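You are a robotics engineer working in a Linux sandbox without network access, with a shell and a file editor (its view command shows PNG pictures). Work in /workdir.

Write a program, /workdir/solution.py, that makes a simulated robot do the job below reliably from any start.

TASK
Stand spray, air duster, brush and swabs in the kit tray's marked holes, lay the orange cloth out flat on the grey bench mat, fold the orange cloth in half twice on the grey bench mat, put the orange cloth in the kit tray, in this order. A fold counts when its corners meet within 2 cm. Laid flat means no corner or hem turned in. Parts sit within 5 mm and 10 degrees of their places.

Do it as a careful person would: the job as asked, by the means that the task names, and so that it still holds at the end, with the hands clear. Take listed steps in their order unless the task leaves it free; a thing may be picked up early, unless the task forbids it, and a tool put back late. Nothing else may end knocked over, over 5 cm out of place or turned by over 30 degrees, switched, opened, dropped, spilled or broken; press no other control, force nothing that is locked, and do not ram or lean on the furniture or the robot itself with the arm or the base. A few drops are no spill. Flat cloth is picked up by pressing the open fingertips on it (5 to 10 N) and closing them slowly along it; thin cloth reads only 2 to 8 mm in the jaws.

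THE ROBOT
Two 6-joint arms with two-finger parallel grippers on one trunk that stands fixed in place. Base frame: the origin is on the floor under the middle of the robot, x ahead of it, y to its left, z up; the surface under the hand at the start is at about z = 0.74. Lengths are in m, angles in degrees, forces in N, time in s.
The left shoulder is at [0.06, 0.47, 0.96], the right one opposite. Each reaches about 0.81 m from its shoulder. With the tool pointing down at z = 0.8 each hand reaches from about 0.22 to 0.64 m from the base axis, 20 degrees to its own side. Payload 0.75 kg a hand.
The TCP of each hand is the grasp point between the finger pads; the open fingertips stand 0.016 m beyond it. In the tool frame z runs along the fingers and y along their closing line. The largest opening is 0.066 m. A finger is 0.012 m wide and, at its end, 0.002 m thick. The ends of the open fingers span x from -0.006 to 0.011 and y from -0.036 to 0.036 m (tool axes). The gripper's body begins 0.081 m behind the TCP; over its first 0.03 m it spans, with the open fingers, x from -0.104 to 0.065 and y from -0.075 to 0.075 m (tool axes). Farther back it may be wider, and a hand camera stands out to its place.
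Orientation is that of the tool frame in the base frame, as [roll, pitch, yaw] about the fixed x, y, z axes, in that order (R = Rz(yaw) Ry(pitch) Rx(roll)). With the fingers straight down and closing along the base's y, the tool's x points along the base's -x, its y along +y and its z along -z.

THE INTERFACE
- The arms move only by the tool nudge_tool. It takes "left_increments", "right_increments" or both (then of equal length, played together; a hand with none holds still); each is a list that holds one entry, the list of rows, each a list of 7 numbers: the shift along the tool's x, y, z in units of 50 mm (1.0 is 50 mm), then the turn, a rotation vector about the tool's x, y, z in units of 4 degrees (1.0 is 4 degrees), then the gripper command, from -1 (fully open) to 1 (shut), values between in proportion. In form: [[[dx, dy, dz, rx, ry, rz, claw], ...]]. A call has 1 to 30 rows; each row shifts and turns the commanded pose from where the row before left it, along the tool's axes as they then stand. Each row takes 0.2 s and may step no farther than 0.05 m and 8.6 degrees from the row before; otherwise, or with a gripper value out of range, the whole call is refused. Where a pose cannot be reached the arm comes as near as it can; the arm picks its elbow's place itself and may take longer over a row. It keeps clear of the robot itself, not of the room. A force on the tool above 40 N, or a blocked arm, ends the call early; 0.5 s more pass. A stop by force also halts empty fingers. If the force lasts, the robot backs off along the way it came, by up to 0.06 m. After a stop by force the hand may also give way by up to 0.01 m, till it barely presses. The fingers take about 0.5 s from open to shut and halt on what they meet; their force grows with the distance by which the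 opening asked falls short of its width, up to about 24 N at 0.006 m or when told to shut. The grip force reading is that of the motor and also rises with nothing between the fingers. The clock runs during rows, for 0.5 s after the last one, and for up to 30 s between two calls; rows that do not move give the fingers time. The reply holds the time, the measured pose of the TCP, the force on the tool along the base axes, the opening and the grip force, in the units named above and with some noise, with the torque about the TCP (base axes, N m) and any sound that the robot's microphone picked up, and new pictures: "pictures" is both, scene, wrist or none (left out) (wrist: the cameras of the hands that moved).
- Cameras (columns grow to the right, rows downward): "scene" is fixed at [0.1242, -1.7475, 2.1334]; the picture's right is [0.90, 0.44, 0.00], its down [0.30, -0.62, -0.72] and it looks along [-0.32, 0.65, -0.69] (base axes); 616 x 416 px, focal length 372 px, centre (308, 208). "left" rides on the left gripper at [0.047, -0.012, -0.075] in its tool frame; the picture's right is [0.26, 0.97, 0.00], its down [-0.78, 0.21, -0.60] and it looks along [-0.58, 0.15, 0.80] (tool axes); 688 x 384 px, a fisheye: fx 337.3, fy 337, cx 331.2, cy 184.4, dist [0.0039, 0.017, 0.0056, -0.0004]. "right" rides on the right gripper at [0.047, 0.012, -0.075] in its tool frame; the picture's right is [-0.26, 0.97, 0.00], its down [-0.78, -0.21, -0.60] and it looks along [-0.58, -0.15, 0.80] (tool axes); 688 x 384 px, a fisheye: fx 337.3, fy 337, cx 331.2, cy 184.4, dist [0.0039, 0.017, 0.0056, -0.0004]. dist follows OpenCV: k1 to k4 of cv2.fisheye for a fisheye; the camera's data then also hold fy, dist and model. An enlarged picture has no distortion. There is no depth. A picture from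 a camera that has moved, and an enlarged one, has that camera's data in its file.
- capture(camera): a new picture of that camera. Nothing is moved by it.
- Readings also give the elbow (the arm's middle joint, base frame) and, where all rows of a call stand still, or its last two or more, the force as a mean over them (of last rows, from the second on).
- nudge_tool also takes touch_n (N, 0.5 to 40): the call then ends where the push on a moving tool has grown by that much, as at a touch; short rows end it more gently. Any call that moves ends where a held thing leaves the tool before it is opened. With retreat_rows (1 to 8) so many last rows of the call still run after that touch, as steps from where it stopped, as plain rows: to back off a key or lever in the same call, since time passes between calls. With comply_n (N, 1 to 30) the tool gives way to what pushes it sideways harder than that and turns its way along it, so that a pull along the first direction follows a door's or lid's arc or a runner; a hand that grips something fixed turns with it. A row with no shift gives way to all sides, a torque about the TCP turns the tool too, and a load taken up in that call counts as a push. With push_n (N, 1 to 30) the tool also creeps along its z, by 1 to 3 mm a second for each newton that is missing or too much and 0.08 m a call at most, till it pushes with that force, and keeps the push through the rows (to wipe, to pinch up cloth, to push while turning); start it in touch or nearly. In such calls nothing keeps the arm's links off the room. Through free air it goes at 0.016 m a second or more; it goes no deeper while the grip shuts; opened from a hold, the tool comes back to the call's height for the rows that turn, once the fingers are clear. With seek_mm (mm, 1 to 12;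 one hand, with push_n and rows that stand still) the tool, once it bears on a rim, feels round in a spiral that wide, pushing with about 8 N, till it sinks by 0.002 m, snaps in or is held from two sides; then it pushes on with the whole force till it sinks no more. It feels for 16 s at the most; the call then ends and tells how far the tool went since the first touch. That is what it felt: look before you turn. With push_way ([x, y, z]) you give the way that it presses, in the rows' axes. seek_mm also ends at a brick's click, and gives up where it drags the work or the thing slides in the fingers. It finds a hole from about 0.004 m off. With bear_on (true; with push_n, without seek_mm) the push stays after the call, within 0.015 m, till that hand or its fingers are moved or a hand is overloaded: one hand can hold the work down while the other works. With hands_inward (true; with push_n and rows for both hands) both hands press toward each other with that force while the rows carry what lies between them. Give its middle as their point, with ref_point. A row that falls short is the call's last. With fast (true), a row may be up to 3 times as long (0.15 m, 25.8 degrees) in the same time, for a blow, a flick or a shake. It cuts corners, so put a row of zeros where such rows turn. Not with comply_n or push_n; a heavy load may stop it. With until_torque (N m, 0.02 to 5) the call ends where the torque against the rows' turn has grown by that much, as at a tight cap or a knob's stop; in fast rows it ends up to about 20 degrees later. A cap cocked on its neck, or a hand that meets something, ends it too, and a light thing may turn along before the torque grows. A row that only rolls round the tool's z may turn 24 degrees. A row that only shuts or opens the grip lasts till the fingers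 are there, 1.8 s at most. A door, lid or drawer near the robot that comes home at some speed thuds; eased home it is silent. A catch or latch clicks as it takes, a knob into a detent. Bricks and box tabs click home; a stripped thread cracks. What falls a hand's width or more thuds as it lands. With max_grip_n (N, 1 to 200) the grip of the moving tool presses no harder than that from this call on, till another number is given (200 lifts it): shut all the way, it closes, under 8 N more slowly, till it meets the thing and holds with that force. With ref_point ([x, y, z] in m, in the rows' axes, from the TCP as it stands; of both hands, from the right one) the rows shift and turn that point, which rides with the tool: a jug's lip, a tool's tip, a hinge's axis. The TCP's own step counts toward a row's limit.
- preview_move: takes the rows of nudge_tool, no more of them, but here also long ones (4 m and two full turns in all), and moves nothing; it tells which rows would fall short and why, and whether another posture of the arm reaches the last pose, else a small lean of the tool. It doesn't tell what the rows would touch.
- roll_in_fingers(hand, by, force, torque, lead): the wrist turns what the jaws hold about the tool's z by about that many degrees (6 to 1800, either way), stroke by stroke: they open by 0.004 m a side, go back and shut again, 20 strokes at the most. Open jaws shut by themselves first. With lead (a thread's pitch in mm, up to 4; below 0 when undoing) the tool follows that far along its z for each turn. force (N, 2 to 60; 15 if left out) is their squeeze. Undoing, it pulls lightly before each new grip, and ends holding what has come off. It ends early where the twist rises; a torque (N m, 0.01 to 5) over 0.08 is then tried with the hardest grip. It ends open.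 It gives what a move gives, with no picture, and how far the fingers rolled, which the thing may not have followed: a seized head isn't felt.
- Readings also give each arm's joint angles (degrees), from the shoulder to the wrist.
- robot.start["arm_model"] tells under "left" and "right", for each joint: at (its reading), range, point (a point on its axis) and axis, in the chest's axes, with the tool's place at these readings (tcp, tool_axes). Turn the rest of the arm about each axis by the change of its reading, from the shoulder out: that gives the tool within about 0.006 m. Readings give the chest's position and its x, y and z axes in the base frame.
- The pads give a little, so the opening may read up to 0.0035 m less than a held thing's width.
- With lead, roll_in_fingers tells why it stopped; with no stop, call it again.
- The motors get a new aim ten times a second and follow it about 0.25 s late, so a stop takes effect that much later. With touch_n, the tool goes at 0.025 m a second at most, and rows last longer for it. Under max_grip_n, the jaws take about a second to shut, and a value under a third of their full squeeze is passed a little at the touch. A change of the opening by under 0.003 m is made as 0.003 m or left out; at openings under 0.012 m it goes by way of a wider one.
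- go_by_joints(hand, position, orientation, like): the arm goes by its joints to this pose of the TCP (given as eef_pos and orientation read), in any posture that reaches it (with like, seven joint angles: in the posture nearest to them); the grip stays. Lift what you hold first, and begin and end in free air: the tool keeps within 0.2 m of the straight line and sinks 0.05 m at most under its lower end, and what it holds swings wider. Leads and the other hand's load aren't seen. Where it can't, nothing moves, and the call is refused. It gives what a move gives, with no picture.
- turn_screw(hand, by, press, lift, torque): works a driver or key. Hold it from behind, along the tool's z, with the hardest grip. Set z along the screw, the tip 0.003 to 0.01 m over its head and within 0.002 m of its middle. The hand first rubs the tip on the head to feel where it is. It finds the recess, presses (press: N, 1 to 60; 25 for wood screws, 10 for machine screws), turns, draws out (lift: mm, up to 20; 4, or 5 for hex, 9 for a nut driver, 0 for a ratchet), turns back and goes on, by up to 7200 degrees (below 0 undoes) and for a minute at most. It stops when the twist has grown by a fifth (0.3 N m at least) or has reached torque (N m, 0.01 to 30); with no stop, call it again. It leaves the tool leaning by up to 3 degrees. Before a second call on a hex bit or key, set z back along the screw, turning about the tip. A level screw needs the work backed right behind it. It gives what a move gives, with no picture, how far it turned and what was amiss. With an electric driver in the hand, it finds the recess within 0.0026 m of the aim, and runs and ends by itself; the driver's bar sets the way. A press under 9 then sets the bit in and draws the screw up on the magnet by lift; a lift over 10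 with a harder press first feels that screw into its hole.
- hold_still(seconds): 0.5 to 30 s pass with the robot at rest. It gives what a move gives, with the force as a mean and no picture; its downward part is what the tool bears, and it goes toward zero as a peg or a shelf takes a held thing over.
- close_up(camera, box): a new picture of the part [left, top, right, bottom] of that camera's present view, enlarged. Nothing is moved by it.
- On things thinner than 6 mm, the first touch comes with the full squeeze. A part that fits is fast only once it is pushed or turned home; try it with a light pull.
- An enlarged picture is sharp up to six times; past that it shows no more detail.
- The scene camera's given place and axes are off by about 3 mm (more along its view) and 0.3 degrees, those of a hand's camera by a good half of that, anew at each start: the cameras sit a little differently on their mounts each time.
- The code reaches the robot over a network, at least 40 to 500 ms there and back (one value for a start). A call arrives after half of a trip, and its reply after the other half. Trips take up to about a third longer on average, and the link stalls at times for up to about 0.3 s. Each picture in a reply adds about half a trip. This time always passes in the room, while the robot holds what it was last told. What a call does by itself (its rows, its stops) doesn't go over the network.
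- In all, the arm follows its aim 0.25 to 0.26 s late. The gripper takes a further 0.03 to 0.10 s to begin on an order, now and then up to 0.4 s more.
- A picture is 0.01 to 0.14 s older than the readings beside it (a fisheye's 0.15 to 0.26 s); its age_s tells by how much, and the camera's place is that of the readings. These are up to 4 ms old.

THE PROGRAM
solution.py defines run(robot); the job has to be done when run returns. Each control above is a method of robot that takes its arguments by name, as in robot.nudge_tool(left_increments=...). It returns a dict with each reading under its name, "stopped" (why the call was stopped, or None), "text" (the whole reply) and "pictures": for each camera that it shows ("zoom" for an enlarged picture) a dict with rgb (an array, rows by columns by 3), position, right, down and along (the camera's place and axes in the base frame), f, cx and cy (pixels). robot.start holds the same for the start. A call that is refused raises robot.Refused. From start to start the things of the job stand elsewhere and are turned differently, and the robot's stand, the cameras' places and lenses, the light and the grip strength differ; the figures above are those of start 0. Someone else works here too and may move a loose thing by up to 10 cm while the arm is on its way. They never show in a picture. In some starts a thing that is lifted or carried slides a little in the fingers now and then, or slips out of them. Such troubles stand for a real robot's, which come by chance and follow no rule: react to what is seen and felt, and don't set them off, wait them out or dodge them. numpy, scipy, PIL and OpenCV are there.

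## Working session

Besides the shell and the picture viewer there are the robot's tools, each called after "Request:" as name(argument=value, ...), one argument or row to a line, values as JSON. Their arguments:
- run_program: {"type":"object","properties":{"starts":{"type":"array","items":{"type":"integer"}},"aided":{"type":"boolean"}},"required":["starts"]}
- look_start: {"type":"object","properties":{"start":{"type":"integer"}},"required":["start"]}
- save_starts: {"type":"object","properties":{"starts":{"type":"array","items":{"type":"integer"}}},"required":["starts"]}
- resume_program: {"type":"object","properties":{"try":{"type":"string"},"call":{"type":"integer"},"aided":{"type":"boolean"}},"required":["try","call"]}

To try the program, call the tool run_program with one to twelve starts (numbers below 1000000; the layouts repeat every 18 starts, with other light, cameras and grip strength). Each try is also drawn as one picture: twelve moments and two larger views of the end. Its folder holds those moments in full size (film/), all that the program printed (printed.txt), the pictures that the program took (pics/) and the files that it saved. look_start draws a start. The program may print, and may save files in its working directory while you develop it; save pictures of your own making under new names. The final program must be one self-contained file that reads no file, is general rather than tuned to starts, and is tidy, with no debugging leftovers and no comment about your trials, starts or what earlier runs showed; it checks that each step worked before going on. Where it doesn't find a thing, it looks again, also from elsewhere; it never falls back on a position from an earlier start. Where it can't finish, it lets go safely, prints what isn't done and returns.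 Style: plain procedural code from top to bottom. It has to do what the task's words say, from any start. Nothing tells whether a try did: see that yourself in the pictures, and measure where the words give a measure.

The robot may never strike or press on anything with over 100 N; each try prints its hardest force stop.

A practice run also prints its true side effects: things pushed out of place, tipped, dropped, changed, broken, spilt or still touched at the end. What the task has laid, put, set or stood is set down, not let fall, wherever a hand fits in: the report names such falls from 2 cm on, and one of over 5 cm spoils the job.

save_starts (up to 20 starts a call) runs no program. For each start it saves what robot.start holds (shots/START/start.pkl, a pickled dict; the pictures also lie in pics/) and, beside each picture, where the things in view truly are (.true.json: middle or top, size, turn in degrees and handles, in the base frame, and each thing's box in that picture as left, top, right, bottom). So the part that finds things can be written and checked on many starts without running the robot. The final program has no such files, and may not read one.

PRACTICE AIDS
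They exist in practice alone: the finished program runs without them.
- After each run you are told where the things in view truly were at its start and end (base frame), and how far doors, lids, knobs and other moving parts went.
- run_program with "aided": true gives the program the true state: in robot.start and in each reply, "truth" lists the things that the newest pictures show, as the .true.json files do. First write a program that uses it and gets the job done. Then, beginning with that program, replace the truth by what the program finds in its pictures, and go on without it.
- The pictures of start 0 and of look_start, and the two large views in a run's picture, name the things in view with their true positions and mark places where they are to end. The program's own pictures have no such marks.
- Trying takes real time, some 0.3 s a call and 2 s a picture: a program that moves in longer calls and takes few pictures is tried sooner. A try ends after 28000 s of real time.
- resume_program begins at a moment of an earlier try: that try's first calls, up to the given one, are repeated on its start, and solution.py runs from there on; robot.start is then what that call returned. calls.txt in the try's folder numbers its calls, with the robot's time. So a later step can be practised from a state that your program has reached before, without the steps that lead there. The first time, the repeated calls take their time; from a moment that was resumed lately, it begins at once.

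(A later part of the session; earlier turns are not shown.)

```bash
cd /workdir && grep -h -A1 "SEEN cover 0.5[12] mid \[42\|SEEN cover 0.27" runs/042_*/log.txt | grep TRUE | cut -c1-200;  python3 dev/shp.py 4 v 042_start17:350-380 042_start12:255-285 042_start12:355-360 042_start9:310-370 | cut -c1-60 >/dev/null
```

```text
[281 416]   TRUE 0.52 top 0.758 sides [317, 15, 318, 18] diag [330, 304] [[586, 117, 751], [270, 136, 753], [256, 130, 745], [574, 130, 743]] 
[358 582]   TRUE 0.52 top 0.759 sides [318, 21, 316, 12] diag [306, 327] [[270, 137, 747], [587, 116, 749], [576, 134, 743], [260, 130, 743]] 
[375 521]   TRUE 0.51 top 0.779 sides [316, 6, 314, 11] diag [317, 314] [[584, 126, 751], [268, 134, 748], [267, 128, 743], [581, 115, 743]] 
[333 476]   TRUE 0.5 top 0.772 sides [11, 316, 4, 317] diag [315, 318] [[266, 134, 746], [265, 123, 743], [581, 121, 743], [583, 125, 749]] 
[366 547]   TRUE 0.27 top 0.79 sides [64, 22, 29, 19] diag [42, 51] [[405, 131, 744], [459, 97, 745], [439, 107, 751], [411, 113, 760]] SPREAD 64
```

View /workdir/pics/m.png

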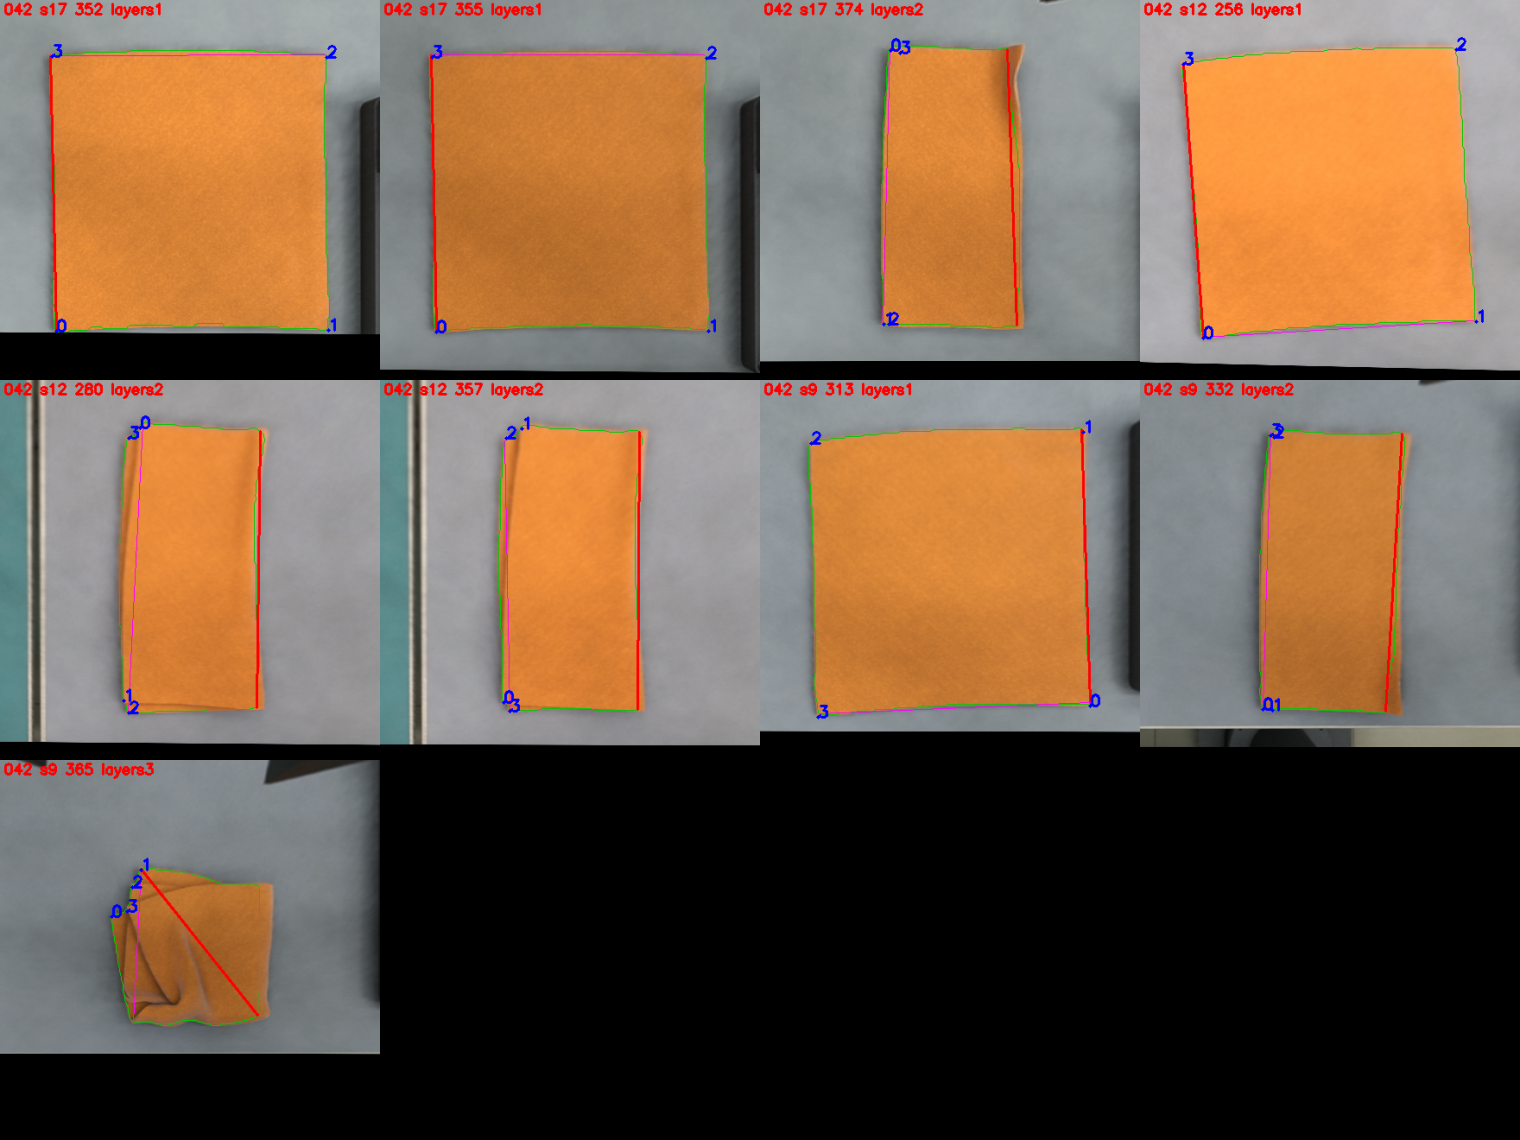

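```bash
cd /workdir && ls dev dev/src && wc -l dev/src/*.py
```

```text
dev:
an1.py
an10.py
an11.py
an12.py
an13.py
an14.py
an15.py
an16.py
an17.py
an18.py
an19.py
an2.py
an20.py
an21.py
an22.py
an23.py
an24.py
an25.py
an26.py
an27.py
an28.py
an29.py
an3.py
an30.py
an4.py
an5.py
an6.py
an7.py
an8.py
an9.py
ba.pkl
ba2.pkl
base0.py
build.py
cache
devtools.py
e1.py
e10.py
e11.py
e12.py
e13.py
e14.py
e15.py
e16.py
e17.py
e2.py
e3.py
e4.py
e5.py
e6.py
e7.py
e8.py
e9.py
edges.py
ex.py
ex2.py
fit6.pkl
geo.py
lg.py
lib.py
looks.py
m.png
m2.png
mont.py
off.py
r_all.py
r_cloth.py
r_drop.py
r_fold2.py
scenes0.png
scenes1.png
shp.py
src
t_cal.py
wr0.png
x0.pkl
x15.pkl
x6.pkl

dev/src:
p10_base.py
p20_move.py
p30_look.py
p35_survey.py
p40_things.py
p45_room.py
p50_items.py
p60_outline.py
p65_pinch.py
p70_cloth.py
p80_run.py
   195 dev/src/p10_base.py
   118 dev/src/p20_move.py
   353 dev/src/p30_look.py
    34 dev/src/p35_survey.py
   186 dev/src/p40_things.py
   147 dev/src/p45_room.py
   438 dev/src/p50_items.py
    73 dev/src/p60_outline.py
   216 dev/src/p65_pinch.py
   306 dev/src/p70_cloth.py
    59 dev/src/p80_run.py
  2125 total
```

```bash
cd /workdir && cat dev/src/p70*.py
```

```text
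# ---------------------------------------------------------------- laying the cloth out

def tray_side():
    """The y of the tray's left side."""
    return to_base(world.tray, box_points(*((-half, half) for half in TRAY_HALF), (0, 0)))[:, 1].max()


def work_centre():
    return np.array([0.43, max(0.0, tray_side() + 0.21), TABLE])


def plan_lift(shape, hem):
    """The best pinches for both hands at the ends of a stretch of the outline, or None."""
    plans = []
    for ends in (hem.ends, hem.ends[::-1]):
        if abs(90 - bearing(ends[0] - ends[1]) % 360) > 120 and bearing(ends[0] - ends[1]) % 360 < 330:
            continue
        ways = [pinches(hand, shape, end, ends[0] - ends[1])[:10] for hand, end in zip(HANDS, ends)]
        for grips in sorted(product(*ways), key=lambda pair: pair[0].cost + pair[1].cost):
            across = grips[0].point - grips[1].point
            swing = (270 - bearing(across)) % 360 - 180
            if (all(abs(grip.yaw + swing + 45 * SIDE[hand]) < 135 for hand, grip in zip(HANDS, grips))
                    and hands_gap(*(tip_pose(grip.point, grip.axes) for grip in grips)) > 0.03):
                outward = np.cross(across, UP) @ (shape.middle - grips[0].point) < 0
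                span = min(norm(first - second) for first in grips[0].tips for second in grips[1].tips)
                plans.append(Bag(grips=dict(zip(HANDS, grips)), swing=swing, outward=outward,
                                 half=(span + hem.length - norm(ends[0] - ends[1])) / 2 + 0.005,
                                 loss=0.5 * (grips[0].cost + grips[1].cost) + 0.0001 * abs(swing) + 0.012 * outward))
                break
    return min(plans, key=lambda plan: plan.loss, default=None)


def lift_and_lay(plan):
    """Hangs the cloth from both hands and draws it out over the mat, with the held hem leading."""
    pinch({hand: (grip.point, grip.axes) for hand, grip in plan.grips.items()})
    glide({hand: [(at_height(grip.point, ABOVE_ALL), grip.axes)] for hand, grip in plan.grips.items()}, 0.03)
    holds = {hand: tool(grip.yaw + plan.swing) for hand, grip in plan.grips.items()}
    frame, half = (0.0, work_centre()[1], 0.0), plan.half
    aside = frame[1] - half - SHOULDER["right"][1]
    if plan.outward:
        far = min(0.61, SHOULDER["right"][0] + np.sqrt(0.68 ** 2 - aside ** 2))
        hang = [(0.40, 0.99, half - 0.01, 0), (0.25, 1.05, half, 0)]
        lay = [(0.29, 1.02, half, 0), (0.34, 0.97, half, 0), (far - 0.1, 0.83, half, 15), (far, 0.762, half, 25)]
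    else:
        far = min(0.66, SHOULDER["right"][0] + np.sqrt(0.715 ** 2 - aside ** 2))
        near = max(0.28, world.mat[0] - MAT_HALF[0] + 0.065)
        hang = [(0.45, 1.0, half - 0.01, 0), (far, 1.05, half, 30)]
        lay = [(far - 0.06, 1.015, half, 25), (near + 0.12, 0.84, half, 0), (near + 0.045, 0.785, half, -20),
               (near, 0.762, half, -25)]
    carry_cloth(frame, hang, holds, rest=2)
    film((0.48, frame[1], 0.9), tag="hang")  #DEV
    carry_cloth(frame, lay, holds)
    unpinch(HANDS, 0.03)
    return to_base(frame, [(lay[-1][0], side * half, TABLE) for side in (1, -1)])


def plan_stroke(shape):
    """The longest way to draw the open cloth along by the corners of its near or its far hem, or None."""
    form = four_corners(shape)
    if shape.cover < 0.83 or form.sides.min() < 0.25 or abs(form.turned) > 15:
        return None
    along = unit(form.corners[1:3].sum(0) - form.corners[::3].sum(0))
    for length, (way, ends) in product((0.08, 0.065, 0.05, 0.035), ((1, [2, 1]), (-1, [3, 0]))):
        corners, plan = form.corners[ends], {}
        for hand, corner in zip(HANDS, corners):
            outward = np.cross(UP, along) * SIDE[hand]
            near = level_grid(corner[:2] - 0.05, corner[:2] + 0.05, TABLE, CELL).reshape(-1, 3)
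            start = near[np.argmin(norm(near - corner + 0.018 * (way * along + outward)) + (depth_in(shape, near) < 0.015))]
            end = corners.mean(0) + length * way * along + (CLOTH / 2 + 0.004) * outward + start - corner
            for pitch, yaw in product(way * np.array([10, 20, 30]), SIDE[hand] * np.array([0, -30, -60])):
                axes = tool(yaw, pitch)
                if hand not in plan and feasible(hand, [tip_pose(point, axes) for point in np.linspace(start, end, 3)], 0.02):
                    plan[hand] = start, end, axes
        if (len(plan) == 2 and norm(corners[0] - corners[1]) > 0.275 and form.bends[ends].min() > 50
                and (abs(to_frame(world.mat, [end for _, end, _ in plan.values()])[:, :2]) < np.subtract(MAT_HALF, 0.035)).all()):
            return plan
    return None


def stroke_out(plan):
    """Slides the cloth along under the fingertips, which pulls out ripples and unrolls what is tucked under behind."""
    for hand in HANDS:
        world.jaws[hand] = 0.014
    hover({hand: (start, axes) for hand, (start, _, axes) in plan.items()}, TABLE + 0.006)
    for _ in range(6):
        bear_down(HANDS, 4)
        left = {hand: at_height(end - tip(hand), 0) for hand, (_, end, _) in plan.items()}
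        log("stroke", [(left[hand][:2] * 1000, round(tip(hand)[2] * 1000, 1), force(hand)) for hand in HANDS])  #DEV
        longest = max(map(norm, left.values()))
        paths = {}
        for hand in HANDS:
            position, axes = true_pose(hand, *world.command[hand])
            ease_off = np.clip(force(hand)[2] - 6, 0, 5) * 0.0006
            paths[hand] = [(position + left[hand] * min(1, 0.04 / longest) + ease_off * UP, axes)]
        if longest < 0.008 or move(paths, 0.01):
            break
    glide({hand: [(tip(hand) + 0.05 * UP, axes)] for hand, (_, _, axes) in plan.items()}, 0.02)


def fetch(shape):
    """Draws the cloth toward the middle of the free mat with one hand."""
    shift = work_centre() - shape.middle
    for point in sorted(shape.outline[::12], key=lambda point: -point @ shift):
        end = np.clip(point + shift, (0.3, work_centre()[1] - 0.12, 0), (0.58, work_centre()[1] + 0.2, 1))
        for hand in sorted(HANDS, key=lambda hand: norm(end - SHOULDER[hand])):
            for grip in pinches(hand, shape, point, np.zeros(3))[:1] if norm((end - SHOULDER[hand])[:2]) < 0.68 else ():
                log("fetch", hand, grip.point, end)  #DEV
                park(OTHER[hand])
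                pinch({hand: (grip.point, grip.axes)})
                high = ABOVE_ALL if room(np.linspace(grip.point, end, 12) + 0.04 * UP).min() < 0.06 else TABLE + 0.04
                glide({hand: [(at_height(grip.point, high), grip.axes), (at_height(end, high), grip.axes),
                              (at_height(end, TABLE + 0.018), grip.axes)]}, 0.025)
                unpinch([hand])
                return
    raise Failed("no hand can get at the orange cloth")


def on_mat(shape):
    return (abs(to_frame(world.mat, shape.outline)[:, :2]) < MAT_HALF).all() and room(shape.outline + 0.01 * UP).min() > 0


def lies_flat(shape, slack):
    """Whether the cloth lies square to the robot as a full square, with no corner or hem turned in."""
    form = four_corners(shape)
    return (on_mat(shape) and (abs(shape.middle - work_centre()) < (0.11, 0.05, 1)).all() and abs(form.turned) < 20
            and shape.cover > 0.95 - 2 * slack and form.bends.min() > 68 - 500 * slack and form.dent < 0.012 + slack
            and form.sides.min() > CLOTH - 0.013 - slack and form.diagonals.min() > np.sqrt(2) * CLOTH - 0.014 - slack)


def lay_anew(shape, tried):
    """Lifts the cloth by its likeliest hem and lays it, or else fetches it nearer. Returns where the held hem lies."""
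    hems = likely_hems(shape)
    # A stretch that was held last time, or missed, without the cloth coming open is less likely a hem.
    for hem in hems:
        hem.score -= (norm(tried[:, :, None] - hem.ends).min(1).max(1) < 0.07).sum() * (0.08 if shape.cover < 0.85 else 0.02)
    hems = sorted(hems, key=lambda hem: -hem.score)[:5]
    value, plan = -1, None
    for hem in hems:
        option = plan_lift(shape, hem) if hem.score - 0.03 > value else None
        if option and hem.score - option.loss > value:
            value, plan = hem.score - option.loss, option
    log("hems", [(round(float(each.score), 3), each.ends[:, :2].round(3).tolist()) for each in hems[:3]], value, plan and (round(float(plan.swing)), bool(plan.outward), float(plan.half), [(g.point[:2].round(3).tolist(), int(g.yaw)) for g in plan.grips.values()]))  #DEV
    if plan is None or (value < hems[0].score - 0.09 and norm(shape.middle - work_centre()) > 0.06 and not world.fetched):
        world.fetched = True
        fetch(shape)
        return tried[:0]
    world.fetched = False
    try:
        return lift_and_lay(plan)[None]
    except Missed as trouble:
        log("MISSED", trouble)  #DEV
        drop_cloth()
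        return np.vstack([tried, [[grip.point for grip in plan.grips.values()]]])


def lay_out(shape):
    """Lays the cloth anew and strokes it out until it is flat. Returns its silhouette."""
    tried, strokes, world.fetched = np.empty((0, 2, 3)), 0, False
    for attempt in range(30):
        if lies_flat(shape, 0.001 * np.clip(attempt - 5, 0, 8)):
            return shape
        DEV.attempts = getattr(DEV, "attempts", 0) + 1  #DEV
        if DEV.attempts > DEV.cap: break  #DEV
        plan = plan_stroke(shape) if strokes < 3 else None
        try:
            if plan:
                strokes += 1
                log("STROKE", [(a[:2].round(3).tolist(), b[:2].round(3).tolist(), tool_angles(h, c).round().tolist()) for h, (a, b, c) in plan.items()])  #DEV
                stroke_out(plan)
            else:
                strokes, tried = 0, lay_anew(shape, tried)
        except Missed as trouble:
            log("MISSED", trouble)  #DEV
            drop_cloth()
        shape = see_cloth(work_centre() + [0.02, 0, 0])
    raise Failed("the orange cloth could not be laid out flat")


# ---------------------------------------------------------------- folding
# Each fold is made by pinching both ends of its line, so that the halves hang side by side, and
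# drawing them out over the mat. The half that ends on top tends to come out longer.

def on_outline(shape, point, way):
    """Where the outline crosses the line that goes from inside through a point."""
    line = point + np.arange(-0.03, 0.03, 0.0005)[:, None] * way
    return line[max(np.count_nonzero(depth_in(shape, line) > CELL / 2) - 1, 0)]


def fold_first(shape):
    """Folds the flat cloth into a strip that lies along x, its open side to the left. Returns its silhouette."""
    corners = four_corners(shape).corners
    middles = {"right": corners[:2].mean(0), "left": corners[2:].mean(0)}
    across = unit(middles["left"] - middles["right"])
    along = np.cross(across, UP)
    points = {hand: on_outline(shape, middles[hand], across * SIDE[hand]) - 0.018 * SIDE[hand] * across - bias * along
              for hand, bias in zip(HANDS, (0.0085, 0.004))}
    here = (*(points["left"] + points["right"])[:2] / 2, np.radians(bearing(along)))
    holds, half = {hand: tool(-90 * SIDE[hand], 8) for hand in HANDS}, CLOTH / 2 - 0.011
    pinch({hand: (points[hand], turn(UP * here[2]) @ holds[hand]) for hand in HANDS}, 0.05)
    carry_cloth(here, [(0, 0.84, half, 0), (0, 0.91, half, 0)], holds, 0.025)
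    there = (0.42, max(0.08, tray_side() + 0.215), -np.pi / 2)
    carry_cloth((0.43, there[1], -np.pi / 4), [(-0.02, 0.915, half, 0)], holds)
    carry_cloth(there, [(-0.1, 0.91, half, 0)], holds, rest=3)
    carry_cloth(there, [(-0.065, 0.875, half, 0), (0.04, 0.785, half, 0), (0.085, 0.76, half, 0)], holds, 0.025)
    unpinch(HANDS)
    return see_cloth(there, 2)


def folded_once(shape):
    form = four_corners(shape)
    return (on_mat(shape) and abs(form.sides[::2] - CLOTH).max() < 0.014 and abs(form.sides[1::2] - 0.154).max() < 0.011
            and max(form.dent, form.bulge) < 0.014 and form.bends.min() > 60)


def bare_lower_hem(point, outward, axes):
    """Draws the upper layer back from a point of the strip's open side, as a pinch takes only what it touches.

    Returns the point of the lower hem that is bare then.
    """
    pinch({"left": (point - 0.016 * outward, axes)}, 0.04, 7, layers=2)
    glide({"left": [(at_height(point - 0.05 * outward, TABLE + 0.034), axes),
                    (at_height(point - 0.075 * outward, TABLE + 0.02), axes)]}, 0.012)
    unpinch(["left"], 0.025)
    world.jaws["left"] = OPEN
    glide({"left": [(point + 0.04 * outward + 0.1 * UP, axes)]}, 0.02, rest=2)
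    DEV.tag = "peeled"  #DEV
    line = at_height(point, TABLE + 0.004) + np.arange(0.02, -0.04, -0.001)[:, None] * outward
    bare = line[cloth_votes([look("left", NEAR)], line)[0] > 0.5]
    log("bare", len(bare) and (bare[0] - point) @ outward, truth_now())  #DEV
    DEV.tag = ""  #DEV
    if not len(bare):
        raise Missed("the cloth's lower hem is not where it was")
    return at_height(bare[0], TABLE)


def fold_second(shape):
    """Folds the strip into a square with its closed corner at the near right. Returns its silhouette."""
    corners = four_corners(shape).corners
    along = unit(corners[1:3].sum(0) - corners[::3].sum(0))
    across = np.cross(UP, along)
    closed = on_outline(shape, corners[:2].mean(0), -across) + 0.010 * along
    opened = on_outline(shape, corners[2:].mean(0), across) + 0.005 * along
    holds = {hand: tool(90 * SIDE[hand], -pitch) for hand, pitch in zip(HANDS, (18, 8))}
    axes = {hand: turn(UP * np.radians(bearing(along))) @ holds[hand] for hand in HANDS}
    points = {"right": closed + 0.013 * across, "left": bare_lower_hem(opened, across, axes["left"]) - 0.009 * across}
    log("gap", hands_gap(*(tip_pose(points[hand], axes[hand]) for hand in HANDS)))  #DEV
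    pinch({hand: (points[hand], axes[hand]) for hand in HANDS}, 0.047, layers=2)
    here = (*(points["left"] + points["right"])[:2] / 2, np.radians(bearing(along)))
    half = norm(points["left"] - points["right"]) / 2 + 0.004
    carry_cloth(here, [(0, 0.84, half, 0), (0, 0.92, half, 0)], holds, 0.025)
    there = (0.42, max(0.04, tray_side() + 0.2), 0.0)
    carry_cloth(there, [(0.085, 0.92, half, 0)], holds, rest=3)
    film((0.48, there[1], 0.85), 0.15, tag="hang2")  #DEV
    carry_cloth(there, [(0.05, 0.885, half, 0), (-0.055, 0.795, half, 10), (-0.11, 0.772, half, 12)], holds, 0.025)
    unpinch(HANDS)
    return see_cloth((0.38, there[1]), 3, 0.34)


def folded_twice(shape):
    form = four_corners(shape)
    return (0.135 < form.sides.min() and form.sides.max() < 0.172 and form.diagonals.max() < 0.232
            and max(form.dent, form.bulge) < 0.016)


# ---------------------------------------------------------------- putting the cloth in the tray

# The way of the cloth's closed corner in the tray's frame: over the left wall, then across the basin.
INTO_TRAY = [(-0.075, 0.16, 0.815), (-0.08, 0.10, 0.825), (-0.07, 0.03, 0.82), (-0.025, -0.04, 0.795), (0.025, -0.072, 0.765)]


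def in_tray(shape):
    local = to_frame(world.tray, shape.outline)
    return (local[:, :2] > -np.add(TRAY_HALF, 0.004)).all() and (local[:, :2] < (RACK_X[0] + 0.012, TRAY_HALF[1] + 0.004)).all()


def draw_into_tray(shape, ahead):
    """Takes the folded cloth by the closed corner, which points ahead, and draws it low over the tray's wall.

    It stays flat that way, so its layers keep their places. Returns its silhouette.
    """
    hand = "right"
    corner = max(four_corners(shape).corners, key=lambda point: point @ ahead)
    ahead = unit(corner - shape.middle)
    park("left")
    world.jaws[hand] = 0.054
    hover({hand: (corner - 0.025 * ahead, tool(bearing(ahead) % 360 - 270, 0, 8))}, TABLE + 0.02)
    shut([hand], 7, -0.3 * ahead)
    log("swept", opening(hand), (tip(hand) - corner) * 1000, truth_now())  #DEV
    way = [point for point in to_base(world.tray, INTO_TRAY) if point[1] < tip(hand)[1] - 0.02]
    way.insert(0, at_height(tip(hand) + 0.03 * unit(way[0] - tip(hand)), tip(hand)[2] + 0.035))
    path, tail = [], tip(hand) - 0.17 * ahead
    for first, second in zip([tip(hand)] + way, way):
        for point in np.linspace(first, second, 20):
            ahead = unit(at_height(point - tail, 0))
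            tail = point - 0.17 * ahead
        path.append((second, tool(bearing(ahead) % 360 - 270, np.interp(to_frame(world.tray, second)[0], (-0.07, 0.025), (0, 14)))))
    glide({hand: path}, 0.02)
    log("drawn", opening(hand), truth_now())  #DEV
    unpinch([hand], 0.04)
    views = watch(to_base(world.tray, (-0.04, 0.06, 0)), 0.4, [hand])
    film((world.tray[0] - 0.03, world.tray[1], 0.78), 0.15, "end")  #DEV
    shape = silhouette(views, TABLE + 0.016)
    report(shape)  #DEV
    return shape
```

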